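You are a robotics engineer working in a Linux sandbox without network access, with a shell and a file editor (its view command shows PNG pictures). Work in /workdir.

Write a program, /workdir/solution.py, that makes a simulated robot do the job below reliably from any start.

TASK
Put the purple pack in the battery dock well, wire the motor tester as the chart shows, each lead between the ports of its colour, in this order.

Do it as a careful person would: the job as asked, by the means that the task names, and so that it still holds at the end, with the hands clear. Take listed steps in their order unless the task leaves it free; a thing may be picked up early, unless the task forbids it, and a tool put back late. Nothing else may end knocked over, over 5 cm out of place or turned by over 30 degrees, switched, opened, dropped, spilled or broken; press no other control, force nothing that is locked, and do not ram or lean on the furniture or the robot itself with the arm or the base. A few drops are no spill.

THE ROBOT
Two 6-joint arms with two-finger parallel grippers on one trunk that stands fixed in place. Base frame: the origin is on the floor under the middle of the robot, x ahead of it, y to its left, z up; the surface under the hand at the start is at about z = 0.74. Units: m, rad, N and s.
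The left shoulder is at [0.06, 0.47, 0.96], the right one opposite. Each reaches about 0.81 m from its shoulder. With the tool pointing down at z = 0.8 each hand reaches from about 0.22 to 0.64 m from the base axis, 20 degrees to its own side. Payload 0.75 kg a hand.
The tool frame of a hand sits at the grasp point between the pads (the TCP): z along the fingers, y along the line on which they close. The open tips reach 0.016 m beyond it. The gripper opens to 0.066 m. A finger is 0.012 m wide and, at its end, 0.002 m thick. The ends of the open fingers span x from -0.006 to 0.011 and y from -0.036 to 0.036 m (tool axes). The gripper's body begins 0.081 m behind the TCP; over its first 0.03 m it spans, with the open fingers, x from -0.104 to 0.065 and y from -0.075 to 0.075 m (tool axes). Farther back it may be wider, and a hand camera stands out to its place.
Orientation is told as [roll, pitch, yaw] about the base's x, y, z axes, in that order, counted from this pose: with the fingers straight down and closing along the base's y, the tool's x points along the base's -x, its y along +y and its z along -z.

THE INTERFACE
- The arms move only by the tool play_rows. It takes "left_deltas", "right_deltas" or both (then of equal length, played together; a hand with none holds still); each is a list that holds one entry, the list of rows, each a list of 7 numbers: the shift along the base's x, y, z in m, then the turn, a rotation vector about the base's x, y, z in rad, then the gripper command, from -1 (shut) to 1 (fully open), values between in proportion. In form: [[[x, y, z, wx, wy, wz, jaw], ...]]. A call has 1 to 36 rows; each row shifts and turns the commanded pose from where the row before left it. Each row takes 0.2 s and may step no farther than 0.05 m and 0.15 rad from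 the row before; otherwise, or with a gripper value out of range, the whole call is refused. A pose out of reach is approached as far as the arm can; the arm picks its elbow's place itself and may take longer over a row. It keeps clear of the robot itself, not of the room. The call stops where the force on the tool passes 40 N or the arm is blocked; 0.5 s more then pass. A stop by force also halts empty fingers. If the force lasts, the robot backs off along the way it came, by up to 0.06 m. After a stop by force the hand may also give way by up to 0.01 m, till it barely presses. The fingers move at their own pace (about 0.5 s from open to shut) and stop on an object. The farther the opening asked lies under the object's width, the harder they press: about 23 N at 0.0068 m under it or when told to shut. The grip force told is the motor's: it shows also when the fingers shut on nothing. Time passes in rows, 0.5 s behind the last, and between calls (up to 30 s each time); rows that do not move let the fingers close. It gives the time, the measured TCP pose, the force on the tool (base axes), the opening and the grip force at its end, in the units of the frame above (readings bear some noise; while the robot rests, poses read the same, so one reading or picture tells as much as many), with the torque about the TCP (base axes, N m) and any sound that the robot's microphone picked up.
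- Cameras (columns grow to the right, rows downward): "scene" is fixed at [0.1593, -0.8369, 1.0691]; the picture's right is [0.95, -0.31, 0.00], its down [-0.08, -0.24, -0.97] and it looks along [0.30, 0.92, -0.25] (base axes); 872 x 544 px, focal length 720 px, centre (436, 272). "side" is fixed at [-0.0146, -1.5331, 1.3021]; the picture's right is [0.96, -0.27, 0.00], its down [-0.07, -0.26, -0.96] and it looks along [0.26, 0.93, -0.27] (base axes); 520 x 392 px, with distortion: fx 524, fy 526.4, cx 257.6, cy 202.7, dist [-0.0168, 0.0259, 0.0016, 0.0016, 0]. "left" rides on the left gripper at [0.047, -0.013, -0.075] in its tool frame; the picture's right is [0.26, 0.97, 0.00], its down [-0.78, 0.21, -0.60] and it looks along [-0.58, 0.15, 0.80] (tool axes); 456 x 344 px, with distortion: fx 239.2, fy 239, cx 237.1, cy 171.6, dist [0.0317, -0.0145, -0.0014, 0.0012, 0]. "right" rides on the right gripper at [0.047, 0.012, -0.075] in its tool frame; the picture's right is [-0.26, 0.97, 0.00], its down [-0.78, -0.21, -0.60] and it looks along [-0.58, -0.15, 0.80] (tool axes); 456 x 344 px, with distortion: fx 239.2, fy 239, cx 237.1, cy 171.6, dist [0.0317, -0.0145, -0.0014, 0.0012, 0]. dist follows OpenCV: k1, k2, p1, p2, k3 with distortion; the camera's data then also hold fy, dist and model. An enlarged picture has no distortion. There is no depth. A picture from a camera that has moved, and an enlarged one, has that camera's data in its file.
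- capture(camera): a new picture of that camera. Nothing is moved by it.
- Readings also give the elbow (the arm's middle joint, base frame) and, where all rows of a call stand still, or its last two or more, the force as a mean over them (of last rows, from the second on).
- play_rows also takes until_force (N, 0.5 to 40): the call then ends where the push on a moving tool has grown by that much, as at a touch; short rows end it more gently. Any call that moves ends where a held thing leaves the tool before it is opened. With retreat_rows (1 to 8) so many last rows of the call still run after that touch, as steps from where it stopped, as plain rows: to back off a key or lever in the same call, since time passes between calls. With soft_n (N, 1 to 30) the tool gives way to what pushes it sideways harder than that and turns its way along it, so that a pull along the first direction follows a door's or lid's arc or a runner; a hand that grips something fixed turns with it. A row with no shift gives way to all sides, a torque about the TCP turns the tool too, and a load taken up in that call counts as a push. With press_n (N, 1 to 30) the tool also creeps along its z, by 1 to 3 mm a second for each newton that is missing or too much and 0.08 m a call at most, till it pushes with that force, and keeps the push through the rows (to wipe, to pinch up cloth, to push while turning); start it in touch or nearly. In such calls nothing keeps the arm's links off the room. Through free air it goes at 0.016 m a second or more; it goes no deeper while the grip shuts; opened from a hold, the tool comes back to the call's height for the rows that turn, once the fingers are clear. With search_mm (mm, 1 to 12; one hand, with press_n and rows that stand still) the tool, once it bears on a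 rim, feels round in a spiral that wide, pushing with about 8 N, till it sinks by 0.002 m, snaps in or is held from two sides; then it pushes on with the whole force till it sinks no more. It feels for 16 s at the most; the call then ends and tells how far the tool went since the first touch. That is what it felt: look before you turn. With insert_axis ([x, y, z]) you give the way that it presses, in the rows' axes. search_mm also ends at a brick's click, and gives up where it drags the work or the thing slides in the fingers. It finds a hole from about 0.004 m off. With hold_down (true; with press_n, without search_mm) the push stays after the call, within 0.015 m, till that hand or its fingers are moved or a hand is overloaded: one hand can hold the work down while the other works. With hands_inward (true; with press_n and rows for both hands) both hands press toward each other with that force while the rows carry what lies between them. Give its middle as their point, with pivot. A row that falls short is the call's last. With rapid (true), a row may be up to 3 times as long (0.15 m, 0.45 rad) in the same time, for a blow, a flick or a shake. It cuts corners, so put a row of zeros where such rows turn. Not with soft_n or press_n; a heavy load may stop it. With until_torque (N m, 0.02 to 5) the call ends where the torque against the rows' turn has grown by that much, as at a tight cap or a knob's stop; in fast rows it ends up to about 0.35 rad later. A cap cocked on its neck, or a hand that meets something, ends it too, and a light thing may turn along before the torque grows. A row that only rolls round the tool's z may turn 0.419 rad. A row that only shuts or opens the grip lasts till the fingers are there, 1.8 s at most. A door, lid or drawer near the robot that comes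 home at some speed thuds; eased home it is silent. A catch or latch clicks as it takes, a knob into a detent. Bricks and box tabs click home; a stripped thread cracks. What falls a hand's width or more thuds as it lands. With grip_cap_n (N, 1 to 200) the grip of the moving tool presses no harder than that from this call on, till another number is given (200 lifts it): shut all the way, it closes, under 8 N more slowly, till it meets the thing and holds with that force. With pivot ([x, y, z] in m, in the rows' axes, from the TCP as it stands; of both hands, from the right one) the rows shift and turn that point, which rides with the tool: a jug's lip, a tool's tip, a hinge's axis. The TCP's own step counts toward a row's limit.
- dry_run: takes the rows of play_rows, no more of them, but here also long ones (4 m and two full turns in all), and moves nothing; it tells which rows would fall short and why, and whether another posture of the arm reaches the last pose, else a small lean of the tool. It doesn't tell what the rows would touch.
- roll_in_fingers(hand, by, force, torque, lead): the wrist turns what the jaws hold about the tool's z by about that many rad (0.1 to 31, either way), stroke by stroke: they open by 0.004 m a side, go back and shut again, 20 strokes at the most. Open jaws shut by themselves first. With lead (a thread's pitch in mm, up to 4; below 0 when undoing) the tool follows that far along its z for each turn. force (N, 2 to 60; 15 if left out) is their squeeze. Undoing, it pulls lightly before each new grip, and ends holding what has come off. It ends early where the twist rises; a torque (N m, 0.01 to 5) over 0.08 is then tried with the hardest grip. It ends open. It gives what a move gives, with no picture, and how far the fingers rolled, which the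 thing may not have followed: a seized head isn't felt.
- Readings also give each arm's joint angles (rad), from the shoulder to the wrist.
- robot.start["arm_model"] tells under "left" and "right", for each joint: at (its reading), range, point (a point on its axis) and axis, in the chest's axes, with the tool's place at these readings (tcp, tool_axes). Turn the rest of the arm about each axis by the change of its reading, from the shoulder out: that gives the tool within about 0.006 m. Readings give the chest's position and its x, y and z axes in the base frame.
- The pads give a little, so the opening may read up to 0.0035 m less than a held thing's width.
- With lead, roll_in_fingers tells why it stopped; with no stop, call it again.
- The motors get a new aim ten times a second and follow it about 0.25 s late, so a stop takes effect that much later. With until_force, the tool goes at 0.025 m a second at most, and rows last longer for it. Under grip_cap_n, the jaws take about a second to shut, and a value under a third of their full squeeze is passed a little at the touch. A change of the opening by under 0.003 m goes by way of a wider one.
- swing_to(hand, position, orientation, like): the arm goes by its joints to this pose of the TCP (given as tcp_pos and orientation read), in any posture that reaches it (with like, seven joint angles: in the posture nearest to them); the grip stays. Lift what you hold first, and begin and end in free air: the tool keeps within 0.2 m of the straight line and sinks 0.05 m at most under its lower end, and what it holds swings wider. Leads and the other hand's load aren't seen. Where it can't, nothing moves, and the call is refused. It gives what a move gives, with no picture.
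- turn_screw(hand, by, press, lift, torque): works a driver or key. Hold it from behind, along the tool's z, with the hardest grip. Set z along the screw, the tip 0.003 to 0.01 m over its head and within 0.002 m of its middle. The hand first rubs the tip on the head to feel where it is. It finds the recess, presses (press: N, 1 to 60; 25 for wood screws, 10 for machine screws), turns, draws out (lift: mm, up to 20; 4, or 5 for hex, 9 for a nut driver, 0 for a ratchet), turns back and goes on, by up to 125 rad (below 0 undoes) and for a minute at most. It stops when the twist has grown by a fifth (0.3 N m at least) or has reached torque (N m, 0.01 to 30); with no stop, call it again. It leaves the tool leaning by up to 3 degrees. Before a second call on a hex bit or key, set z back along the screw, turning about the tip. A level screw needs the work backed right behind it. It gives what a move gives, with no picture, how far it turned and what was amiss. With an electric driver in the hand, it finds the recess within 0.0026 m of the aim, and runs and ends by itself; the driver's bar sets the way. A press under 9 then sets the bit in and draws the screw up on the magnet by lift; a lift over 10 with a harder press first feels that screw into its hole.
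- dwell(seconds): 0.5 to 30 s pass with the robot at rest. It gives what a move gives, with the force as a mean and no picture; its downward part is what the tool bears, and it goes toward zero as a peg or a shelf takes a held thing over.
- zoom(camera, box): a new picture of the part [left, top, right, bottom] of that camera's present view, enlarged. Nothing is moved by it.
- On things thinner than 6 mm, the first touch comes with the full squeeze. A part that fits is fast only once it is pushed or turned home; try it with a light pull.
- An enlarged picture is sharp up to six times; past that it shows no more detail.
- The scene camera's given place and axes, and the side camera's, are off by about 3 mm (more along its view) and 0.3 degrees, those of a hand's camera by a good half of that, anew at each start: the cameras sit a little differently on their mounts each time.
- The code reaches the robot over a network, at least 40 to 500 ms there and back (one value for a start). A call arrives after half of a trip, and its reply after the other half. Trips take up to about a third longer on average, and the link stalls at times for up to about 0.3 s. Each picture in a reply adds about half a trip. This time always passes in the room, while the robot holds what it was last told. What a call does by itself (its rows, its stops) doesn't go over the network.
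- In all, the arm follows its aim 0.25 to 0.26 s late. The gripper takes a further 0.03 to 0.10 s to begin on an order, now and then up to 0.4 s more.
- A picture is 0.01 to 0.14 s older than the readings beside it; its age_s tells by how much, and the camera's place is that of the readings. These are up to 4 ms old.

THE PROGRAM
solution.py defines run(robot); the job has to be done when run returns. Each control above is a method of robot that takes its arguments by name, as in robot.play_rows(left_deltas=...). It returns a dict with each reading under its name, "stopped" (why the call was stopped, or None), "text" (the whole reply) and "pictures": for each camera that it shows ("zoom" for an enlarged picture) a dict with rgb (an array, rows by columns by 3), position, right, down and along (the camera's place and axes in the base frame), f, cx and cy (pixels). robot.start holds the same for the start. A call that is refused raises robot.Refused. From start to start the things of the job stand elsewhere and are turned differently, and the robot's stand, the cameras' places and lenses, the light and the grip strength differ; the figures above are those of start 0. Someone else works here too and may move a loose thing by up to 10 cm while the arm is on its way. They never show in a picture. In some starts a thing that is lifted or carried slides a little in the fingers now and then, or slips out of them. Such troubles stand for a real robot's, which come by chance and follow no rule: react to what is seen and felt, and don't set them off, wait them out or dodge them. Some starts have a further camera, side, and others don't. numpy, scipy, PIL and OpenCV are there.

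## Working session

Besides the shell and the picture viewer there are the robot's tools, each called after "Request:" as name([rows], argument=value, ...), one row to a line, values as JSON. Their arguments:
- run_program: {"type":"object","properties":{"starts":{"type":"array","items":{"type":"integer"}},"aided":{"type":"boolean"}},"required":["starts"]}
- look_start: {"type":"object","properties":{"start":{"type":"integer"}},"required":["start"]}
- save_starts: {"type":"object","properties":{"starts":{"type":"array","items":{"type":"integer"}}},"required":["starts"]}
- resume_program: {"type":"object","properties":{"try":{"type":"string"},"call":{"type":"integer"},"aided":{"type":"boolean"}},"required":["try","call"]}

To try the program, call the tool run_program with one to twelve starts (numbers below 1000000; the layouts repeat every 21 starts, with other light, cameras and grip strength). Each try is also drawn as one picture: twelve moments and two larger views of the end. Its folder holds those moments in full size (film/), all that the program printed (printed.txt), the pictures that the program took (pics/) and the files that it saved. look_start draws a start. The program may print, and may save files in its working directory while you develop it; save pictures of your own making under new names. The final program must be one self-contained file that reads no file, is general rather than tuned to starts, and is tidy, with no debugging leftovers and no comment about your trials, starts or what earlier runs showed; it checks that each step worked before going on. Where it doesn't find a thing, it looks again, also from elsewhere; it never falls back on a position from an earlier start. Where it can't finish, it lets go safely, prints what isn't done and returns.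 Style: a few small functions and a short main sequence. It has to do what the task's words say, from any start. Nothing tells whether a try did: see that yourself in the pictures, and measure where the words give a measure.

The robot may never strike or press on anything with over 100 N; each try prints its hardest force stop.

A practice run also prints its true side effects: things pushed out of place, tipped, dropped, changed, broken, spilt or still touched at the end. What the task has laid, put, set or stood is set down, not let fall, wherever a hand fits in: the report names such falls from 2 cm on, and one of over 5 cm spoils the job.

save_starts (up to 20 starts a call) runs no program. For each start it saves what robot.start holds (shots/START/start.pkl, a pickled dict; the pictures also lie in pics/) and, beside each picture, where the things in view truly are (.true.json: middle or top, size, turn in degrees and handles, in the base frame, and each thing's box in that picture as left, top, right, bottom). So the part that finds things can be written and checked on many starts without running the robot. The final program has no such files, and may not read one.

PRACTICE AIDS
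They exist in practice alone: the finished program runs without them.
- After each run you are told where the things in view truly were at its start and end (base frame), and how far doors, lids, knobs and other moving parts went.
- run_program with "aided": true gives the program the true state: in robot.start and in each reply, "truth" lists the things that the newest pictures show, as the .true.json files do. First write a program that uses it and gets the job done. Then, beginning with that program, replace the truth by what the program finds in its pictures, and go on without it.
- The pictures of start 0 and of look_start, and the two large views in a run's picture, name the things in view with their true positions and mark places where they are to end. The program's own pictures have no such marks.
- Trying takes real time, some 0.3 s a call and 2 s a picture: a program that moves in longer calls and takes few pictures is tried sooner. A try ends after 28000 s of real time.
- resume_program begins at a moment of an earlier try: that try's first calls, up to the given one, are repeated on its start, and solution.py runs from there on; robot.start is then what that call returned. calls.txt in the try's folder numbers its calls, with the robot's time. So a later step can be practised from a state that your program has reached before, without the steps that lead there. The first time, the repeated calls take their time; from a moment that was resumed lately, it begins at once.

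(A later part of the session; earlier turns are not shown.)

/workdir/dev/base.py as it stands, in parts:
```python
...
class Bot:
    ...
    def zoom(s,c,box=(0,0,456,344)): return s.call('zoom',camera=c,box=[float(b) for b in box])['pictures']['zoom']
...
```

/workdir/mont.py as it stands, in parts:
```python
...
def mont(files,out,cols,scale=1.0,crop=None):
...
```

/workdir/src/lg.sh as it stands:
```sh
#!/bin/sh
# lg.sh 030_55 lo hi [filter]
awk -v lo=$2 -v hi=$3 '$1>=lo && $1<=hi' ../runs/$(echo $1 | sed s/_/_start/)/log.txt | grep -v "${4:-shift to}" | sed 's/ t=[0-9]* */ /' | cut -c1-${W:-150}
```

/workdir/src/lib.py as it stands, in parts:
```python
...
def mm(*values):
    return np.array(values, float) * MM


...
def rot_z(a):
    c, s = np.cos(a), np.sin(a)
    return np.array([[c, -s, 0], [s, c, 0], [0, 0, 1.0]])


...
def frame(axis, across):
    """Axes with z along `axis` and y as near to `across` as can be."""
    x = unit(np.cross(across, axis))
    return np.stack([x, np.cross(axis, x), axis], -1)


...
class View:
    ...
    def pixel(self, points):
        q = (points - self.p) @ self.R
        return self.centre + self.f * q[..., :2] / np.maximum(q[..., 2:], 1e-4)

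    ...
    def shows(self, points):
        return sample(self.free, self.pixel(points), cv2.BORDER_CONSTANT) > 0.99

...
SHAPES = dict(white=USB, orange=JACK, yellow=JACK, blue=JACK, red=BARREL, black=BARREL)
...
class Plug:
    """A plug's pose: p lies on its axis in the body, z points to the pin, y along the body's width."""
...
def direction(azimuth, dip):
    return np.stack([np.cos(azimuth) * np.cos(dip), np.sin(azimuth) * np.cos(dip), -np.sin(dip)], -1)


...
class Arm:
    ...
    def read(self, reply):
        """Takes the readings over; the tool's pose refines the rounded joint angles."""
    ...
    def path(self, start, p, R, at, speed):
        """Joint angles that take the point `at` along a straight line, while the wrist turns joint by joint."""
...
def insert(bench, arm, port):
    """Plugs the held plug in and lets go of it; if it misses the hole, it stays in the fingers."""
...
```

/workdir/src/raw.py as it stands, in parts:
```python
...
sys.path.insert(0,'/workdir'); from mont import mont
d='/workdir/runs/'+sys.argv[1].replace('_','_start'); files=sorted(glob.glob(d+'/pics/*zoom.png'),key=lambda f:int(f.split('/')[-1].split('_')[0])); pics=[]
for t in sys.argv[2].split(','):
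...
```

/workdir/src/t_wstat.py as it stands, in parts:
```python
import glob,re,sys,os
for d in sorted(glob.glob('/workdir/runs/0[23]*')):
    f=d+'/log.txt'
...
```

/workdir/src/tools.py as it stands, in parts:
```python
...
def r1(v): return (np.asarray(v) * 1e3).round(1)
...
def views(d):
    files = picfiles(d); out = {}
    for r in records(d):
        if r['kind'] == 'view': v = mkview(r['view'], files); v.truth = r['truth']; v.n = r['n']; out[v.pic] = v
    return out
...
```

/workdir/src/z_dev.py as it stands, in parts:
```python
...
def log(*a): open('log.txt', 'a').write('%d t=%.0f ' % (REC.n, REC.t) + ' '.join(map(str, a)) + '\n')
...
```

View /workdir/v/a.png

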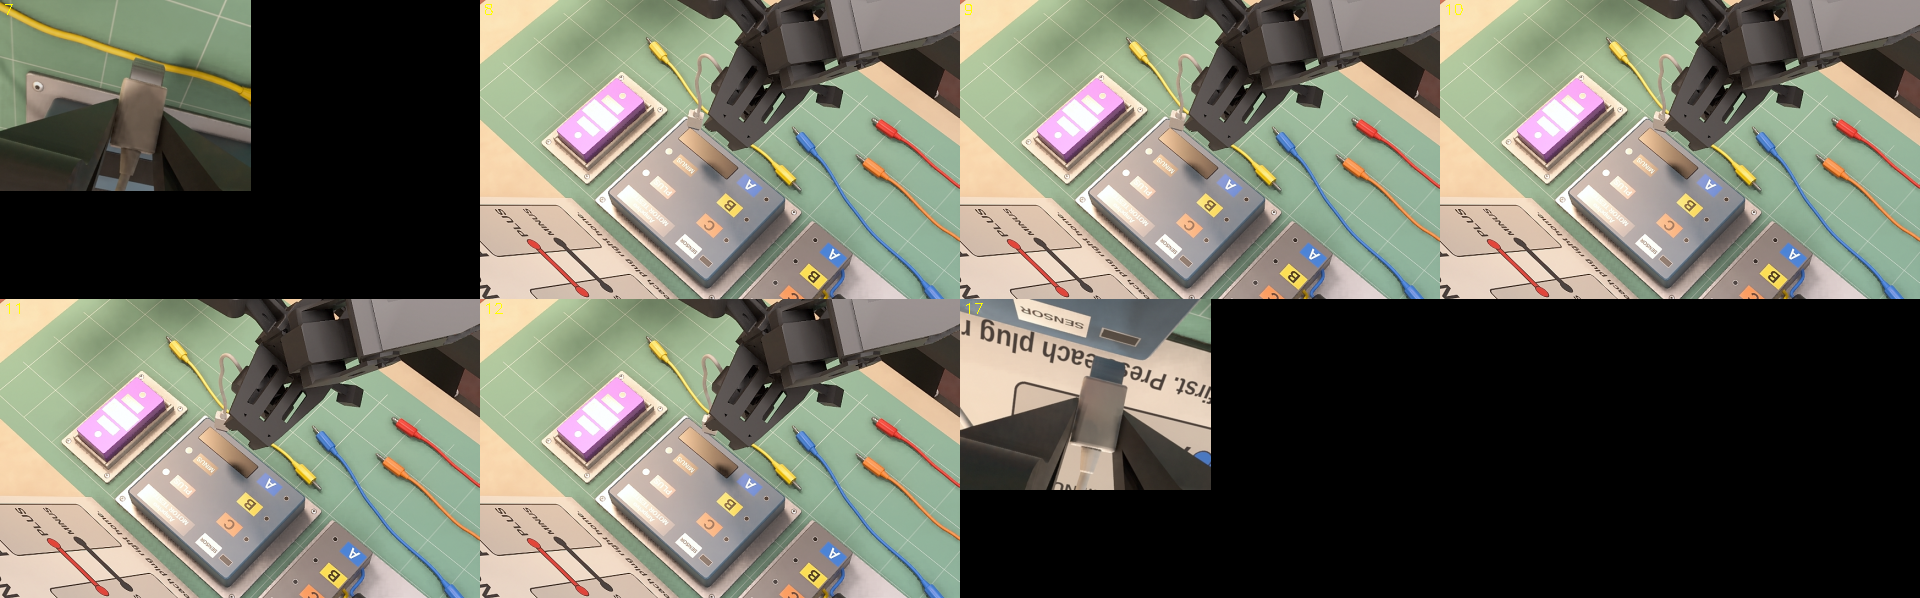

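```bash
cd /workdir/src; W=170 sh lg.sh 040_215 52 200 'shift to\|push\|nudge\|grasp plan' | tail -32; ls ../runs/040_start215/pics | wc -l
```

```text
87 look left pic 17 53 corr [-0.2 -0.1 -0.6] at [-1.0 210.1 79.7] 2/53/-2 gap 14.9
89 look left pic 18 30 corr [-0.0 0.0 -0.0] at [43.1 211.3 75.1] 2/53/-2 gap 14.9
90 look left pic 19 11 corr [0.0 0.0 -0.0] at [43.1 211.3 75.0] 2/53/-2 gap 14.9
90 held [1.7 -0.5 12.6] slant 54 yaw 0.2 s0.42 tip err [-0.0 -0.6 0.2] true slant 54
92 look left pic 20 17 corr [0.1 0.1 0.1] at [45.2 212.7 66.3] 1/54/0 gap 14.9
92 held [1.9 -0.5 12.6] slant 54 yaw 0.2 s0.38 tip err [-0.1 0.1 0.3] true slant 54
99 IN HOLE [0.1 0.5 -2.8]
104 ! {'heard': 'snap'}
104 HOME 12.0 [-1.2 0.5 -8.9]
107 grip 23 gap 23.0 [43.3 214.3 46.1]
109 scene pic 21
111 look left pic 22 194 corr [0.9 0.7 -0.3] at [-61.2 168.3 176.0] -60/15/0 gap 65.8
113 look left pic 23 181 corr [-0.2 -0.1 0.3] at [-60.7 142.5 163.5] 24/0/-15 gap 65.8
113 found [14.8 116.8 42.9] az-142 dip-12 s0.54 roll0 err [1.3 3.2 4.1] 163d | [-64.2 229.2 24.1] az43 dip65 s0.26 roll-0 | [-66.7 72.9 18.3] az-79 dip48 s0.26 roll0
115 look left pic 24 226 corr [0.4 0.5 -1.2] at [-23.8 285.0 249.3] -3/0/-15 gap 65.8
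117 look left pic 25 245 corr [-0.2 0.1 0.6] at [-64.7 232.6 231.7] -89/0/15 gap 65.8
119 look left pic 26 154 corr [-0.6 -0.6 0.0] at [-111.0 271.4 145.7] -29/35/0 gap 65.8
119 found [16.7 115.1 39.6] az-133 dip3 s0.50 roll0 err [3.2 1.4 0.7] 175d | [-16.4 422.5 24.7] az66 dip62 s0.22 roll0 | [-61.0 410.9 25.5] az93 dip67 s0.20 roll0
121 look left pic 27 258 corr [0.4 0.5 -0.2] at [-53.9 224.8 235.0] -7/-3/0 gap 65.8
123 look left pic 28 160 corr [-0.2 -0.7 0.8] at [-104.8 208.0 95.3] 8/39/0 gap 65.8
125 look left pic 29 291 corr [-0.1 -0.0 -0.1] at [-126.8 132.8 197.3] -37/-3/-15 gap 65.8
127 look left pic 30 371 corr [-0.0 0.0 0.2] at [-149.4 207.4 214.1] -87/-13/0 gap 65.8
129 look left pic 31 361 corr [-0.2 0.2 -0.5] at [-152.4 385.3 223.9] -87/-13/0 gap 65.8
131 look left pic 32 181 corr [-0.5 0.1 -0.5] at [-112.2 408.6 193.9] 62/-23/0 gap 65.8
131 found [-56.9 237.6 8.0] az-174 dip-3 s0.17 roll-0 | [16.8 115.5 42.1] az-137 dip-6 s0.14 roll0 err [3.3 1.9 3.2] 170d | [-61.3 67.2 5.1] az173 dip2 s0.13 roll0
134 look right pic 33 178 corr [-0.2 0.1 0.2] at [-91.9 -11.0 201.1] 22/2/0 gap 65.9
136 look right pic 34 114 corr [0.4 -1.5 -0.1] at [-114.8 -6.9 67.8] 12/44/0 gap 65.9
138 look right pic 35 354 corr [0.0 0.3 0.1] at [-177.8 18.5 184.4] 92/-8/0 gap 65.9
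140 look right pic 36 347 corr [0.1 0.5 0.8] at [-174.9 -161.3 196.2] 102/-8/0 gap 65.9
142 look right pic 37 93 corr [-0.1 0.4 0.6] at [-11.5 -169.8 185.9] 32/2/0 gap 65.9
142 found [12.2 122.3 48.3] az-142 dip-8 s0.37 roll0 err [-1.3 8.6 9.4] 167d | [-56.7 237.7 7.8] az-174 dip-1 s0.17 roll0
142 chosen left [-64.2 229.2 24.1]
76
```

```bash
cd /workdir/src; W=170 sh lg.sh 040_215 52 114 'shift to\|push\|nudge' | grep -v '^[5-6][0-9] \(look\|found\)' | sed -n '14,70p' | grep -v 'look' ; cat > t_crop.py <<'E'
import sys,glob,cv2,numpy as np
sys.path.insert(0,'/workdir'); from mont import mont
ims=[]
for arg in sys.argv[1:]:
    r,ns=arg.split(':'); d='/workdir/runs/'+r.replace('_','_start'); files=sorted(glob.glob(d+'/pics/*zoom.png'),key=lambda f:int(f.split('/')[-1].split('_')[0]))
    big=[f for f in files if cv2.imread(f).shape[1]>600]
    for n in ns.split(','):
        im=cv2.imread(big[int(n)]); im=im[:420,230:660]; cv2.putText(im,r+':'+n,(3,14),0,.5,(0,255,255),1); ims.append(im)
mont(ims,'/workdir/v/a.png',4)
E
python3 t_crop.py 039_215:0,4,5,6 040_215:0,4,5,6
```

```text
60 grasp plan right 0.6 [-179.2 202.7 10.3] -91/-40/0 slant 55
60 chosen left [-179.2 202.7 10.3]
60 grasp plan left 2.5 [-179.2 202.7 10.3] -91/-40/0 slant 55
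62 fit [-177.1 202.4 5.9] az87 dip-1 s0.56 roll45 err [0.0 0.4 1.9] 1d
62 grasp plan left inf False
62 ** SETBACK no pose to grasp from
62 == PLUG white tester cpu 7
66 grasp plan left 4.7 [-178.3 201.5 8.3] -93/-38/0 slant 52
66 grasp plan right 0.7 [-178.3 201.5 8.3] -93/-35/0 slant 55
66 grasp plan left 0.7 [-187.3 -26.2 8.3] 88/-36/0 slant 55
66 grasp plan right 0.7 [-187.3 -26.2 8.3] 88/-36/0 slant 55
66 chosen left [-187.3 -26.2 4.9]
66 grasp plan left 0.7 [-187.3 -26.2 8.3] 88/-36/0 slant 55
68 fit [-187.7 -23.9 3.8] az-93 dip1 s0.63 roll-1 err [0.2 -1.9 -0.2] 1d
68 grasp plan left 0.8 [-187.7 -23.9 8.6] 88/-37/2 slant 52
70 found [-186.4 -22.0 7.6] az-91 dip5 s0.60 roll0 err [1.5 0.0 3.6] 6d
70 fit [-187.7 -22.2 3.6] az-93 dip0 s0.63 roll-1 err [0.2 -0.2 -0.4] 0d
70 grasp plan left 0.8 [-187.7 -22.2 8.7] 88/-38/2 slant 52
74 grip 0 gap 15.0 [-187.2 -21.8 8.1]
76 held [0.9 0.7 13.1] slant 53 yaw 1.1 s0.46 tip err [0.2 0.3 -0.0] true slant 54
76 high [-36.0 176.0 238.0] -80/30/0 low [23.6 184.3 134.0] -50/35/0
78 scene pic 11
79 scene pic 12
80 scene pic 13
81 scene pic 14
83 scene pic 15
85 scene pic 16
90 held [1.7 -0.5 12.6] slant 54 yaw 0.2 s0.42 tip err [-0.0 -0.6 0.2] true slant 54
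92 held [1.9 -0.5 12.6] slant 54 yaw 0.2 s0.38 tip err [-0.1 0.1 0.3] true slant 54
99 IN HOLE [0.1 0.5 -2.8]
104 ! {'heard': 'snap'}
104 HOME 12.0 [-1.2 0.5 -8.9]
107 grip 23 gap 23.0 [43.3 214.3 46.1]
109 scene pic 21
113 found [14.8 116.8 42.9] az-142 dip-12 s0.54 roll0 err [1.3 3.2 4.1] 163d | [-64.2 229.2 24.1] az43 dip65 s0.26 roll-0 | [-66.7 72.9 18.3] az-79 dip48 s0.26 roll0
113 grasp plan left inf False
113 grasp plan right inf False
113 grasp plan left 1.6 [-64.2 229.2 24.1] -67/36/32 slant 40
113 grasp plan right inf False
113 grasp plan left 2.9 [-66.7 72.9 18.3] 62/10/-34 slant 40
113 grasp plan right 2.5 [-66.7 72.9 19.6] 48/22/-45 slant 40
```

View /workdir/v/a.png

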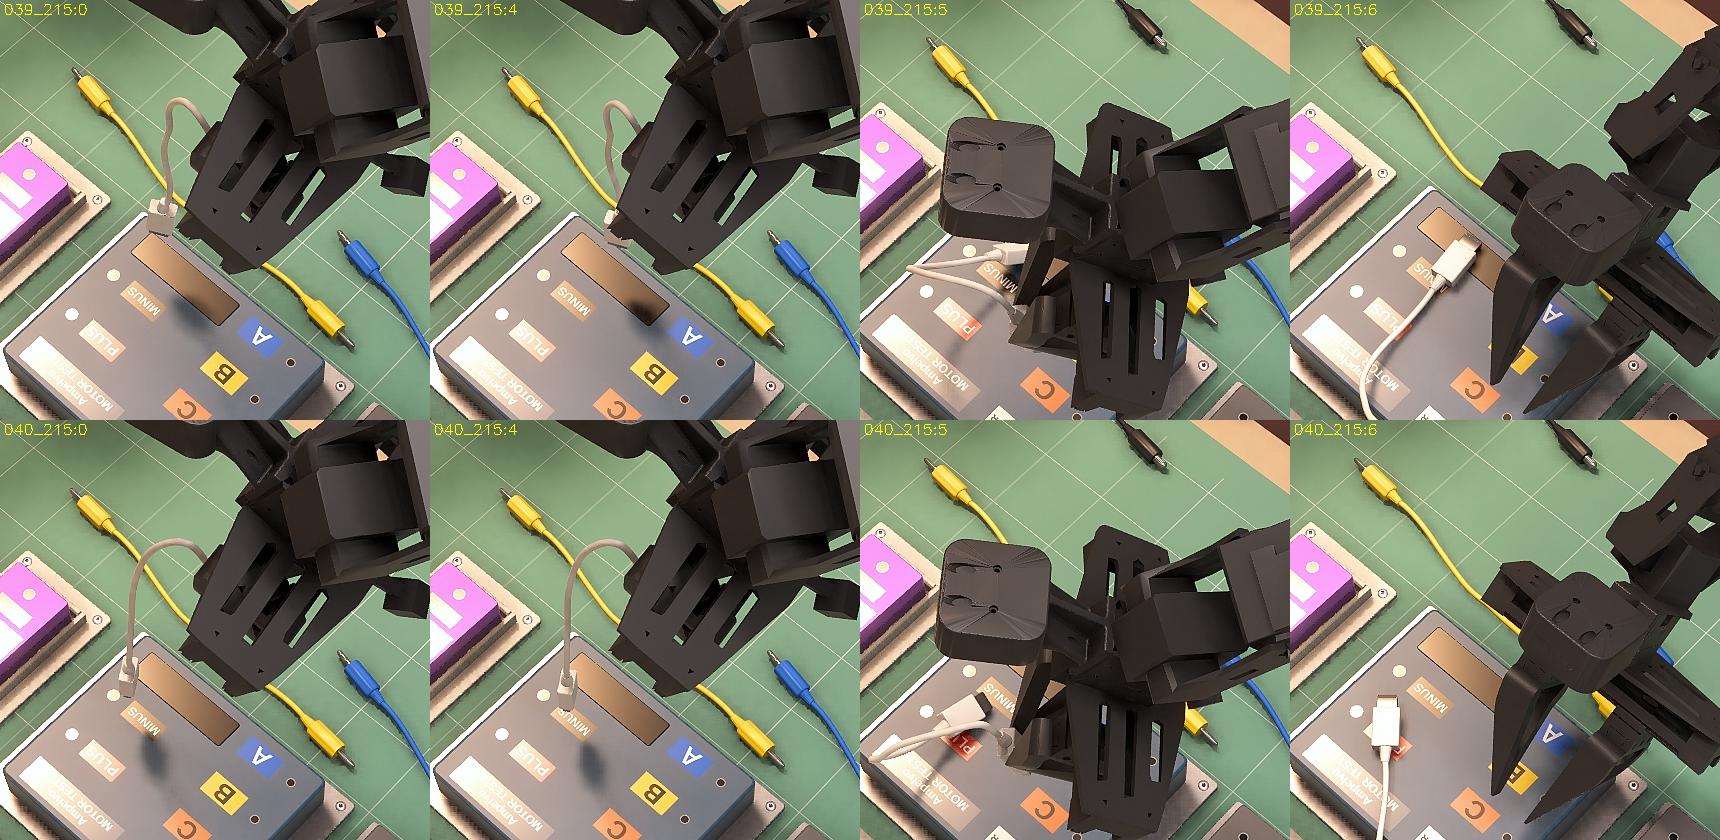

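```bash
cd /workdir/src; for r in 025_start49 030_start56 033_start71; do sh sm.sh $r | sed -E 's/ == I( !?[a-z]*\.[0-9]+)+//g; s/ +/ /g' | grep -o -E 'white.*' | sed -E 's/ \|\| orange.*//' | cut -c1-400; done; python3 - <<'E'
import re
for r in ('033_start71','030_start56','038_start215'):
    L=open('/workdir/runs/%s/log.txt'%r).read().split('\n')
    j=next(k for k,l in enumerate(L) if '== PLUG white motor' in l); k=next(k for k,l in enumerate(L) if '== PLUG orange' in l)
    print(r); out=[]
    for a,b in zip(L[j:k],L[j+1:k+1]):
        if any(w in a for w in ('plan_release','SETBACK','IN HOLE','MISSED','PULL')) or ' held ' in a and ('plan_' in b or 'SETBACK' in b) or 'grasp plan' in a and 'nudge' in b or ' fit ' in a and 'look' not in L[L.index(a)+2]: print('  ',re.sub(r' t=\d+ +',' ',a).split(' err')[0][:110])
E
```

```text
white t@78 l s55 d1 | white m@114 lpp **no pose to plug in from@158**-lay | white m@163 lpp **no pose to plug in from@206**-lay | white m@211 lpp s46 d1
white t@64 l s55 d1 | white m@99 lpp **no pose to plug in from@175**-lay | white m@180 lp s49 d1
white t@55 l s53 d2 | white m@101 lpp **no pose to plug in from@142**-lay | white m@147 lpp **no pose to plug in from@191**-lay | white m@196 lpp **no pose to plug in from@238**-lay | white m@243 == PULL == REGRIP pop s39 d1 | white t@286 **no plug within reach@319** | white t@319 **no plug within reach@353** | white t@353 **no plug within reach@387** | white t@387 == PULL == REGRIP pop s51 d1 | w
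033_start71
   109 fit [-13.8 101.9 42.0] az-153 dip-2 s0.46 roll87
   114 held [3.2 -0.0 12.2] slant 91 yaw -0.7 s0.43 tip
   128 held [4.7 0.4 10.6] slant 56 yaw 0.8 s0.45 tip
   142 held [5.9 0.2 9.3] slant 57 yaw 0.4 s0.44 tip
   142 ** SETBACK no pose to plug in from
   143 plan_release 1.5 [-93.0 236.0 14.5] -40/-11/37
   155 fit [-90.6 232.1 15.7] az147 dip33 s0.48 roll55
   160 held [2.9 0.5 8.4] slant 49 yaw 1.1 s0.44 tip
   177 held [3.4 0.4 8.0] slant 53 yaw 0.8 s0.44 tip
   191 held [3.3 0.3 7.9] slant 53 yaw 0.7 s0.43 tip
   191 ** SETBACK no pose to plug in from
   192 plan_release 2.0 [-94.5 238.0 14.2] -38/-1/32
   204 fit [-89.6 233.3 16.2] az144 dip31 s0.55 roll51
   209 held [3.2 0.7 12.6] slant 55 yaw 0.3 s0.45 tip
   223 held [3.5 0.6 11.2] slant 53 yaw 0.6 s0.41 tip
   238 held [5.2 0.4 11.6] slant 54 yaw 0.5 s0.43 tip
   238 ** SETBACK no pose to plug in from
   239 plan_release 1.6 [-93.7 263.6 16.7] 38/-14/-38
   243 == PULL
   276 IN HOLE [1.7 0.4 -3.4]
   319 ** SETBACK no plug within reach
   353 ** SETBACK no plug within reach
   387 ** SETBACK no plug within reach
   387 == PULL
   419 IN HOLE [0.0 0.2 -3.2]
   436 fit [1.6 168.6 40.2] az-131 dip-0 s0.57 roll14
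   436 grasp plan left 2.3 [1.8 168.4 42.6] 49/0/6 slant 90
   442 held [3.9 0.6 14.9] slant 91 yaw -0.2 s0.50 tip
   469 IN HOLE [0.5 0.1 -3.3]
030_start56
   139 fit [-14.2 110.2 43.5] az-155 dip-2 s0.50 roll86
   144 held [4.4 0.6 12.7] slant 80 yaw -0.0 s0.48 tip
   158 held [4.0 0.8 13.1] slant 57 yaw 0.5 s0.46 tip
   175 held [5.7 0.7 12.8] slant 52 yaw 0.8 s0.46 tip
   175 ** SETBACK no pose to plug in from
   176 plan_release 2.3 [-94.2 183.9 16.8] -37/-15/38
   188 fit [-90.7 183.4 17.2] az152 dip33 s0.58 roll52
   188 grasp plan left 1.6 [-90.7 183.4 17.2] -15/-3/17 slant 52
   196 held [3.6 0.4 11.2] slant 53 yaw 0.4 s0.40 tip
   224 IN HOLE [0.1 0.4 -3.7]
038_start215
   98 fit [-3.9 108.9 42.3] az-156 dip-1 s0.54 roll88
   98 grasp plan left 6.0 [-4.5 109.2 44.7] 26/9/-14 slant 100
   106 held [1.8 0.2 12.7] slant 100 yaw -0.5 s0.36 tip
   122 held [1.9 0.5 11.2] slant 61 yaw 1.0 s0.45 tip
   139 held [4.5 -0.0 9.4] slant 58 yaw 1.0 s0.47 tip
   139 ** SETBACK no pose to plug in from
   140 plan_release 6.5 [-25.1 127.6 48.9] 11/-11/-37
   152 fit [-54.1 102.9 42.5] az-142 dip1 s0.62 roll88
   152 grasp plan left 5.8 [-54.1 103.7 44.8] 35/-9/-14 slant 80
   161 held [3.9 0.2 12.3] slant 81 yaw 0.0 s0.44 tip
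   176 held [3.5 0.1 10.6] slant 60 yaw 0.6 s0.47 tip
   192 held [4.1 0.4 10.3] slant 57 yaw 1.3 s0.46 tip
   192 ** SETBACK no pose to plug in from
   193 plan_release 6.5 [-25.3 127.7 50.0] 10/-11/-37
   237 fit [-55.9 103.1 42.7] az-142 dip3 s0.49 roll85
   242 held [4.5 0.3 11.6] slant 74 yaw 0.8 s0.47 tip
   258 held [3.9 0.1 12.0] slant 56 yaw 0.5 s0.48 tip
   273 held [3.8 0.1 11.3] slant 59 yaw 0.2 s0.43 tip
   273 ** SETBACK no pose to plug in from
   274 plan_release 6.5 [-25.7 128.5 50.7] 12/-9/-37
   278 == PULL
   360 MISSED [-2.3 0.7 -2.2]
   378 IN HOLE [-0.1 0.8 -3.1]
   395 fit [-84.1 166.9 20.3] az-176 dip37 s0.65 roll52
   395 grasp plan left 5.4 [-84.8 167.2 22.7] 1/17/-7 slant 70
   402 held [1.2 -0.1 13.9] slant 66 yaw 0.1 s0.48 tip
   470 IN HOLE [0.5 -2.3 -3.1]
```

```bash
cd /workdir/src; sed -n 120,330p c_plug.py; grep -n 'while' [a-h]_*.py; tail -12 ../runs/038_start228/log.txt | cut -c1-200; ls -la --time-style=full-iso ../runs/038_start228 | grep -v snap_; tail -3 ../runs/038_start228/calls.txt; for s in 212 213 214 215 216 217 218 219 220 221 222; do stat -c '%y %n' ../runs/038_start$s/log.txt | cut -c12-19,36-; done
```

```text
def direction(azimuth, dip):
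    return np.stack([np.cos(azimuth) * np.cos(dip), np.sin(azimuth) * np.cos(dip), -np.sin(dip)], -1)


def ground(points, solids):
    """The height of what lies under each point."""
    x, y = points[..., :1], points[..., 1:2]
    inside = (x > solids[:, 0]) & (x < solids[:, 1]) & (y > solids[:, 2]) & (y < solids[:, 3])
    return (inside * solids[:, 5]).max(-1)


def template_score(guesses, colour, views, maps, solids):
    """Rates guesses (x, y, z, azimuth, dip) by their colours in the views that show them, and by how they rest."""
    points, groups = template(colour)
    flat = guesses.reshape(-1, 5)
    p, axis = flat[:, :3], direction(flat[:, 3], flat[:, 4])
    total, seen = np.zeros(len(p)), np.full(len(p), 0.2 * np.sqrt(len(views)))
    for view, layers in zip(views, maps):
        i = np.flatnonzero(view.shows(p))
        side = unit(np.cross(axis[i], p[i] - view.p))
        places = p[i, None] + axis[i, None] * points[:, :1] + side[:, None] * points[:, 1:]
        values = sample(layers, view.pixel(places), cv2.BORDER_CONSTANT)
        sums, counts = values[..., 0] @ groups, values[..., 1] @ groups
        mean = (sums + 0.1) / (counts + 0.3)
        fit = 0.75 * mean[:, 0] + 0.25 * mean[:, 1] - 0.35 * mean[:, 2:].max(1) - 0.65 * mean[:, 2:].mean(1)
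        weight = (counts[:, 0] / groups[:, 0].sum())**3 * ~hidden(p[i], view.p, solids)
        total[i] += (fit - 0.25) * weight
        seen[i] += weight
    ends = p[:, None] + axis[:, None] * [[REAR], [FRONT], [22 * MM]]
    air = (ends[..., 2] - ground(ends, solids) - mm(5, 5, 1)).min(1)
    total -= 0.08 * ramp(air, 0, 0.03) + ramp(air, -0.001, -0.008) + 0.06 * np.abs(flat[:, 4])
    return (total / seen).reshape(guesses.shape[:-1])


def blobs(view, layers, count=7):
    """Rays to the patches that are as thick as a plug's body."""
    radius = 4 * MM * view.f / view.p[2]
    core, halo = (cv2.GaussianBlur(layers[..., 0], (0, 0), radius * k) for k in (0.7, 2.5))
    strength = core - 0.8 * halo
    peaks = np.argwhere((strength > 0.1) & (strength == cv2.dilate(strength, np.ones((int(4 * radius) | 1,) * 2))))
    return view.ray(peaks[np.argsort(-strength[tuple(peaks.T)])[:count], ::-1].astype(float))


def find_plugs(views, colour, solids, lookalikes, region):
    """The plugs of this colour that the views show within the region (least and greatest x and y)."""
    maps, rng = [colour_map(view, colour, lookalikes) for view in views], np.random.default_rng(0)
    poses = np.array(list(itertools.product(mm(5.5, 13, 21, 30, 40), np.arange(20) * np.pi / 10, (0, 0.4, 0.8, 1.2))))
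    seeds = []

    def score(guesses):
        return template_score(guesses, colour, views, maps, solids)

    for view, layers in zip(views, maps):
        for ray in blobs(view, layers):
            p = view.p + ray * (poses[:, :1] - view.p[2]) / min(ray[2], -1e-3)
            guesses = np.c_[p, poses[:, 1:]][((p[:, :2] > region[0::2]) & (p[:, :2] < region[1::2])).all(1)]
            if len(guesses):
                seeds += list(guesses[np.argsort(-score(guesses))[:3]])
    if not seeds:
        return []
    guesses = np.array(seeds)
    for k in range(8):
        guesses, scores = climb(guesses, score, np.array([0.003, 0.003, 0.003, 0.2, 0.15]) * 0.78**k, rng)
        guesses, scores = guesses[np.argsort(-scores)], np.sort(scores)[::-1]
        rivals = np.tril(np.linalg.norm(guesses[:, None, :3] - guesses[:, :3], axis=2) < 0.02, -1).sum(1)
        keep = np.flatnonzero(rivals < (6 if k < 7 else 1))[:36]
        guesses, scores = guesses[keep], scores[keep]
    return [Plug(colour, guess[:3], frame(direction(*guess[3:]), rot_z(guess[3])[:, 1]), value)
            for guess, value in zip(guesses, scores) if value > 0.12]


def outline(view, plug, spacing=1.2 * MM):
    """Points on the plug's silhouette, their outward normals in the picture, and their weights."""
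    parts = [plug.p + vertices @ plug.R.T for vertices in SHAPES[plug.colour]]
    hulls = [part[cv2.convexHull(np.float32(view.pixel(part)), returnPoints=False)[:, 0]] for part in parts]
    polygons = [view.pixel(hull) for hull in hulls]
    sides = [np.roll(polygon, -1, 0) - polygon for polygon in polygons]
    normals = [unit(side)[:, ::-1] * [1, -1] for side in sides]
    pitch, found = spacing * view.f / np.linalg.norm(plug.p - view.p), []
    for k, hull in enumerate(hulls):
        run = np.r_[0, np.cumsum(np.linalg.norm(sides[k], axis=1))]
        where = np.interp(np.arange(pitch / 2, run[-1], pitch), run, np.arange(len(run)))
        i = where.astype(int) % len(hull)
        points = hull[i] + (np.roll(hull, -1, 0) - hull)[i] * (where % 1)[:, None]
        keep = np.ones(len(points), bool)
        for other in {0, 1, 2} - {k}:
            outside = ((view.pixel(points)[:, None] - polygons[other]) * normals[other]).sum(2).max(1)
            keep &= outside > pitch / 4
        found.append(np.c_[points, normals[k][i], np.full(len(i), 0.5 if k == 2 else 1)][keep])
    found = np.concatenate(found)
    return found[:, :3], found[:, 3:5], found[:, 5]


def contrast(view, pixels, normals, reach):
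    """How clear a colour step there is along each normal, and its raw strength."""
    at = across(view.smooth, pixels, normals, reach)
    step, level = at(1) - at(-1), (at(1) + at(-1)) / 2 + 25
    relative = step / level
    clear = np.linalg.norm(relative - 0.6 * relative.mean(2, keepdims=True), axis=2)
    return np.tanh(clear / 0.1), np.linalg.norm(step - 0.6 * step.mean(2, keepdims=True), axis=2)


def polish_plug(plug, views, prior, spread):
    """Fits the silhouette to the edges; `spread` is the prior's, in the plug's own axes."""
    axes = np.kron(np.eye(2), prior.R)
    information = axes @ np.diag(1 / np.square(spread)) @ axes.T
    for reach in (6, 4, 3, 3):
        rows, possible = [], 0
        for view in views:
            points, normals, weights = outline(view, plug)
            offsets, clear = nearest_peaks(*contrast(view, view.pixel(points), normals, reach))
            g, weights = view.gradient(points, normals), weights * view.shows(points)
            rows.append(np.c_[g, np.cross(points - plug.p, g), offsets, clear * weights])
            possible += weights.sum()
        rows, error = np.concatenate(rows), difference((plug.p, plug.R), (prior.p, prior.R))
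        step, w, _ = robust_step(rows[:, :6], rows[:, 6], rows[:, 7], error, information, reach)
        plug = Plug(plug.colour, plug.p + step[:3], rot(step[3:]) @ plug.R)
    plug.score = (w.sum() - error @ information @ error / 2) / (possible + 10)
    return plug


def edge_field(view):
    """How clearly each pixel lies on an edge, as a vector at twice the angle of the edge's normal."""
    steps = [cv2.Sobel(view.log, cv2.CV_32F, *order, ksize=1) for order in ((1, 0), (0, 1))]
    dx, dy = (step - 0.6 * step.mean(2, keepdims=True) for step in steps)
    energy = (dx * dx + dy * dy).sum(2) + 0.06**2
    return np.dstack([(dx * dx - dy * dy).sum(2), 2 * (dx * dy).sum(2)]) * (view.free / energy)[..., None]


def fit_plug(views, expected, spread):
    """The best outline fit near the expected pose; `spread` is its uncertainty in the plug's own axes."""
    rng, fields = np.random.default_rng(0), [edge_field(view) for view in views]
    outlines = [outline(view, expected) for view in views]

    def poses(guesses):
        steps = guesses.reshape(-1, 6) * spread
        return expected.p + steps[:, :3] @ expected.R.T, expected.R @ rot(steps[:, 3:])

    def score(guesses, blur):
        (p, R), total = poses(guesses), 0
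        for view, edges, (points, normals, weights) in zip(views, fields, outlines):
            places = p[:, None] + (points - expected.p) @ expected.R @ R.transpose(0, 2, 1)
            soft = cv2.GaussianBlur(edges, (0, 0), max(blur * view.f / np.linalg.norm(expected.p - view.p), 0.5))
            wanted = np.c_[normals[:, 0]**2 - normals[:, 1]**2, 2 * normals[:, 0] * normals[:, 1]]
            total += np.maximum((sample(soft, view.pixel(places)) * wanted).sum(2), 0) @ weights
        return total.reshape(guesses.shape[:-1]) - (guesses**2).sum(-1) / 4

    guesses = rng.normal(size=(4000, 6))
    guesses = guesses[np.argsort(-score(guesses, 0.4 * MM))[:30]]
    for k in range(7):
        guesses, scores = climb(guesses, lambda g: score(g, 0.35 * MM * 0.8**k), 0.3 * 0.72**k, rng)
    starts = [Plug(expected.colour, p, R) for p, R in zip(*poses(guesses[np.argsort(-scores)[:30 // len(views)]]))]
    return max((polish_plug(start, views, expected, spread) for start in starts), key=lambda fit: fit.score)


# ---------------------------------------------------------------- seeing the pack

def pack_model():
    """The top of the pack; x points to its PLUS end and z = 0 is its underside."""
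    rows = rectangle(0, 0, 25, 10.2, 21.3, "white", "purple", (6, 16))
    for beside in ("mat", "shade"):
        rows += rectangle(0, 0, 25, 48, 23.5, "purple", beside, (20, 10), 3)
    for colour, side in (("red", 1), ("black", -1)):
        rows += rectangle(19.5 * side, 0, 25, 5.5, 14, colour, "purple", (4, 12)) + hole(colour, 35 * side, 0, 25)
    return np.array(rows)


PACK = pack_model()
PACK_PATCHES = dict(purple=((-44, -29, 29, 44), (-19, -9, 9, 19)), white=((-7, 7), (-19, -9, 9, 19)),
                    red=((16, 23), (-12, -4, 4, 12)), black=((-16, -23), (-12, -4, 4, 12)))


def fit_pack(view, pose, spread):
    """Score and pose of the pack, searched near the given pose; `spread` is in the pack's axes."""
    local, lever = view.within(*pose), np.diag(spread)
    lever[:3, 3:] = np.cross(lever[3:, 3:], local.p).T
    score, eye, axes, _ = locate(local, PACK, [], lever @ lever.T)
    R = view.R @ axes.T
    return score, (view.p - R @ eye, R)


def find_pack(view):
    """Score and pose of the pack that lies label up anywhere in the view."""
    rng = np.random.default_rng(0)
    maps = {colour: cv2.GaussianBlur(likeness(view, colour) * view.free, (0, 0), 1.2) for colour in PACK_PATCHES}
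    rays = view.ray(rng.permutation(np.argwhere(maps["purple"] > 0.7))[:200, ::-1].astype(float))
    if len(rays) < 100:
        return 0, None

    def score(guesses):
        total = 0
        for colour, (xs, ys) in PACK_PATCHES.items():
            spots = np.add.outer(mm(*xs), 1j * mm(*ys)).ravel() * np.exp(1j * guesses[..., 2:])
            points = np.stack([spots.real + guesses[..., :1], spots.imag + guesses[..., 1:2], 0 * spots.real + 0.025], -1)
            total += sample(maps[colour], view.pixel(points), cv2.BORDER_CONSTANT).mean(-1)
        return total

    centres = view.p + rays * (0.025 - view.p[2]) / np.minimum(rays[:, 2:], -1e-3)
    guesses = np.array([(*centre[:2], yaw) for centre in centres for yaw in np.arange(24) * np.pi / 12])
    guesses = guesses[np.argsort(-score(guesses))[:30]]
    for k in range(6):
        guesses, scores = climb(guesses, score, np.array([0.004, 0.004, 0.12]) * 0.7**k, rng)
    x, y, yaw = guesses[scores.argmax()]
    return fit_pack(view, (np.array([x, y, 4 * MM]), rot_z(yaw)), np.r_[mm(4, 4, 6), 0.12, 0.08, 0.08])


d_arm.py:145:        """Joint angles that take the point `at` along a straight line, while the wrist turns joint by joint."""
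d_arm.py:205:        """Takes the point `at` to p and leaves the commanded orientation alone; exact while no joint turns back."""
h_leads.py:260:    """Pushes the plug till it snaps in and on to the bottom, and lets go while still bearing on it."""
702 t=995     look right pic 177 126 corr [0.0 -0.3 -0.1] at [-26.3 -133.2 181.0] 43/4/0 gap 66.1
702 t=995   found [-68.1 25.8 7.2] az-117 dip1 s0.33 | [-161.7 -167.6 5.0] az-108 dip2 s0.30 | [-64.0 310.7 20.0] az75 dip33 s0.28
702 t=995   grasp plan left inf False
702 t=995   grasp plan right inf False
702 t=995   grasp plan left inf False
702 t=995   grasp plan right 0.4 [-161.7 -167.6 8.3] 72/-36/0 slant 52
702 t=995   grasp plan left inf False
702 t=995   grasp plan right inf False
702 t=995  chosen right [-161.4 -167.7 4.3]
702 t=995   grasp plan right 0.4 [-161.4 -167.7 8.3] 73/-38/0 slant 52
704 t=1000     look right pic 178 43 corr [-0.1 0.4 0.1] at [-150.7 -134.2 52.3] 73/-37/0 gap 22.1
704 t=1000   found [-161.6 -169.6 4.6] az-108 dip1 s0.45 | [-161.5 -162.2 33.7] az-105 dip38 s0.42
total 81672
drwxr-xr-x   4 agent agent    4096 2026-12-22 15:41:36.273947054 +0000 .
drwxr-xr-x 116 agent agent    4096 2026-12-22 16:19:04.058029209 +0000 ..
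-rw-r--r--   1 agent agent   14417 1970-01-01 00:00:00.000000000 +0000 calls.txt
drwxr-xr-x   2 agent agent    4096 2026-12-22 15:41:36.101947048 +0000 film
-rw-r--r--   1 agent agent 1407878 1970-01-01 00:00:00.000000000 +0000 film.png
-rw-r--r--   1 agent agent   66384 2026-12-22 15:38:52.245941059 +0000 log.txt
drwxr-xr-x   2 agent agent   16384 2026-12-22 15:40:58.665945680 +0000 pics
-rw-r--r--   1 agent agent     197 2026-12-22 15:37:42.493844953 +0000 printed.txt
-rw-r--r--   1 agent agent 5449103 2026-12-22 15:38:52.245941059 +0000 rec.pkl
-rw-r--r--   1 agent agent   93454 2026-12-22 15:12:02.625906057 +0000 solution.py
702 995.3 s zoom
703 999.6 s play_rows
704 999.7 s zoom
15:46:11 ../runs/038_start212/log.txt
15:44:00 ../runs/038_start213/log.txt
15:42:59 ../runs/038_start214/log.txt
15:50:08 ../runs/038_start215/log.txt
15:37:41 ../runs/038_start216/log.txt
16:02:32 ../runs/038_start217/log.txt
15:47:57 ../runs/038_start218/log.txt
15:42:28 ../runs/038_start219/log.txt
15:42:50 ../runs/038_start220/log.txt
15:42:20 ../runs/038_start221/log.txt
15:40:58 ../runs/038_start222/log.txt
```

```bash
cd /workdir/src; cat tools.py | head -40; W=150 sh lg.sh 038_228 676 704 'grasp plan' | tail -16; sed -n 60,130p b_bench.py | grep -n 'class View' ; grep -n 'class View' -A48 a_geo.py
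```

```text
import sys, glob, os, pickle, json
sys.path[:0] = ['/workdir', '/workdir/src']
os.system('cd /workdir/src; cat [a-h]_*.py > lib.py')
from lib import *
import lib
from mont import mont
np.set_printoptions(precision=4, suppress=True, linewidth=190, legacy='1.25')
def r1(v): return (np.asarray(v) * 1e3).round(1)
def rundir(d): return d if os.path.isdir(d) else glob.glob('/workdir/runs/%s' % d.replace('_', '_start'))[0]
def records(d):
    f = open(rundir(d) + '/rec.pkl', 'rb'); out = []
    while True:
        try: out.append(pickle.load(f))
        except Exception: return out
def picfiles(d):
    fs = [f for f in sorted(glob.glob(rundir(d) + '/pics/*.png'), key=lambda f: int(os.path.basename(f).split('_')[0])) if '/000_' not in f]; n = max(r['pic'] for r in records(d)); return fs[len(fs) - n:] if 0 < len(fs) - n < 3 else fs
def mkview(s, files):
    v = View.__new__(View); v.__dict__.update(s); v.rgb = cv2.imread(files[s['pic'] - 1])[:, :, ::-1].copy()
    v.smooth = cv2.GaussianBlur(v.rgb.astype(np.float32), (0, 0), 0.8); v.log = np.log(v.smooth + 25); v.free = cv2.imdecode(s['mask'], 0).astype(np.float32) / 255; return v
def views(d):
    files = picfiles(d); out = {}
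    for r in records(d):
        if r['kind'] == 'view': v = mkview(r['view'], files); v.truth = r['truth']; v.n = r['n']; out[v.pic] = v
    return out
def origin_of(truth):
    o = np.array([t for t in truth if 'dock' in t['name']][0]['top']); o[2] = .74; return o
def true_plugs(truth, c):
    o = origin_of(truth); out = []
    for t in truth:
        if t['name'] == c + ' plug':
            y, k = np.radians([t['yaw'], t['tilt']]); d = np.array([-np.sin(y) * np.sin(k), np.cos(y) * np.sin(k), -np.cos(k)])
            out.append((np.array(t['centre']) - o + d * (.019 - t['size'][2] / 2), d))
    return out
def show(v, label='', gamma=1, mask=False):
    im = (255 * (v.rgb[:, :, ::-1] / 255.)**gamma).astype(np.uint8).copy()
    if mask: cv2.drawContours(im, cv2.findContours(np.uint8(v.free < .5), cv2.RETR_LIST, cv2.CHAIN_APPROX_NONE)[0], -1, (255, 0, 255), 1)
    cv2.putText(im, '%s %s' % (getattr(v, 'pic', ''), label), (3, 14), 0, .5, (0, 255, 255), 1); return im
def draw(im, v, plug, col=(0, 255, 255), k=1):
    for u in v.pixel(outline(v, plug)[0]): cv2.circle(im, tuple(int(round(x)) for x in (u + .5) * k - .5), 0 if k < 2 else 1, col, -1)
681 look left pic 167 239 corr [-0.1 0.2 -0.1] at [-116.9 270.0 210.8] -18/6/0 gap 65.5
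683 look left pic 168 84 corr [-0.2 -0.1 0.1] at [-138.3 262.9 65.0] -3/48/0 gap 65.5
685 look left pic 169 269 corr [-0.1 -0.0 -0.1] at [-210.4 145.6 180.7] -48/6/0 gap 65.5
687 look left pic 170 335 corr [-0.0 0.1 -0.0] at [-183.0 274.5 194.6] -98/-4/0 gap 65.5
689 look left pic 171 412 corr [0.1 0.1 -0.1] at [-184.4 455.0 204.5] -98/-4/0 gap 65.5
691 look left pic 172 187 corr [0.1 0.4 0.2] at [-157.2 408.2 182.2] 52/-13/0 gap 65.5
691 found [-61.9 33.2 6.5] az55 dip-1 s0.36 | [-161.4 -167.7 4.3] az-107 dip0 s0.32 | [-63.3 310.1 17.6] az79 dip24 s0.28
694 look right pic 173 243 corr [0.1 0.1 0.2] at [-111.6 28.5 201.0] 33/5/0 gap 66.1
696 look right pic 174 94 corr [-0.1 0.5 -0.0] at [-128.2 27.8 62.3] 23/46/0 gap 66.1
698 look right pic 175 295 corr [-0.0 -0.3 0.5] at [-191.1 58.7 184.1] 103/-6/0 gap 66.1
700 look right pic 176 340 corr [-0.2 0.0 -0.3] at [-191.0 -122.1 194.3] 113/-5/0 gap 66.1
702 look right pic 177 126 corr [0.0 -0.3 -0.1] at [-26.3 -133.2 181.0] 43/4/0 gap 66.1
702 found [-68.1 25.8 7.2] az-117 dip1 s0.33 | [-161.7 -167.6 5.0] az-108 dip2 s0.30 | [-64.0 310.7 20.0] az75 dip33 s0.28
702 chosen right [-161.4 -167.7 4.3]
704 look right pic 178 43 corr [-0.1 0.4 0.1] at [-150.7 -134.2 52.3] 73/-37/0 gap 22.1
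704 found [-161.6 -169.6 4.6] az-108 dip1 s0.45 | [-161.5 -162.2 33.7] az-105 dip38 s0.42
18:class View:
```

```bash
cd /workdir/src; grep -n 'class View' -A45 [ab]_*.py | cut -d- -f3- | head -60; cat > t_tmp.py <<'E'
from tools import *
V=views('038_228')
for pic in (171,172,178):
    v=V[pic]
    for k in range(1):
        plug=Plug('black',mm(-161.4,-167.7,4.3),frame(direction(np.radians(-107),0),rot_z(np.radians(-107))[:,1]))
        pts=np.concatenate([plug.p+s@plug.R.T for s in SHAPES['black']])
        print(pic,'depth',r1(((pts-v.p)@v.R[:,2]).min()),r1(((pts-v.p)@v.R[:,2]).max()),'px range',np.ptp(v.pixel(pts),axis=0), v.shows(plug.p[None]))
E
python3 t_tmp.py
```

```text
b_bench.py:77:class View:
    """A picture with its camera's pose p, R (columns: right, down, along)."""

    def __init__(self, picture):
        self.rgb, self.f = picture["rgb"], picture["f"]
        self.centre = np.array([picture["cx"], picture["cy"]]) - 0.5
        self.p = np.array(picture["position"], float)
        self.R = Rotation.from_matrix(np.array([picture[k] for k in ("right", "down", "along")]).T).as_matrix()
        self.smooth = cv2.GaussianBlur(self.rgb.astype(np.float32), (0, 0), 0.8)
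        self.log = np.log(self.smooth + 25)
        self.free = np.ones(self.rgb.shape[:2], np.float32)

    def within(self, p, R):
        """The same view, told in the frame that has the pose p, R."""
        other = copy.copy(self)
        other.p, other.R = R.T @ (self.p - p), R.T @ self.R
        return other

    def pixel(self, points):
        q = (points - self.p) @ self.R
        return self.centre + self.f * q[..., :2] / np.maximum(q[..., 2:], 1e-4)

    def ray(self, pixels):
        return np.insert((pixels - self.centre) / self.f, 2, 1, -1) @ self.R.T

    def shows(self, points):
        return sample(self.free, self.pixel(points), cv2.BORDER_CONSTANT) > 0.99

    def gradient(self, points, normals):
        """How many pixels each point moves along its normal in the picture, per metre of shift."""
        depth = (points - self.p) @ self.R[:, 2:]
        off_centre = (normals * (self.pixel(points) - self.centre)).sum(1)
        return np.c_[normals * self.f, -off_centre] / depth @ self.R.T


def sample(image, pixels, border=cv2.BORDER_REPLICATE):
    flat = np.clip(pixels.reshape(-1, 2), -9, 9999).astype(np.float32)
    grid = np.resize(flat, (len(flat) // 512 + 1, 512, 2))
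    values = cv2.remap(image, grid, None, cv2.INTER_LINEAR, borderMode=border)
    return values.reshape(-1, *image.shape[2:])[:len(flat)].reshape(*pixels.shape[:-1], *image.shape[2:])


def across(image, pixels, normals, reach):
    """A function that gives the colour profiles along the normals, shifted by up to four pixels."""
    line = pixels[:, None] + normals[:, None] * np.arange(-reach - 4, reach + 5)[:, None]
    tangent = normals[:, None, ::-1] * [-1, 1]
171 depth 585.9 610.4 px range [7.9042 9.6317] [ True]
172 depth 21.9 42.9 px range [1302.8576 3381.8718] [False]
178 depth 135.4 147.7 px range [27.586 72.542] [ True]
```

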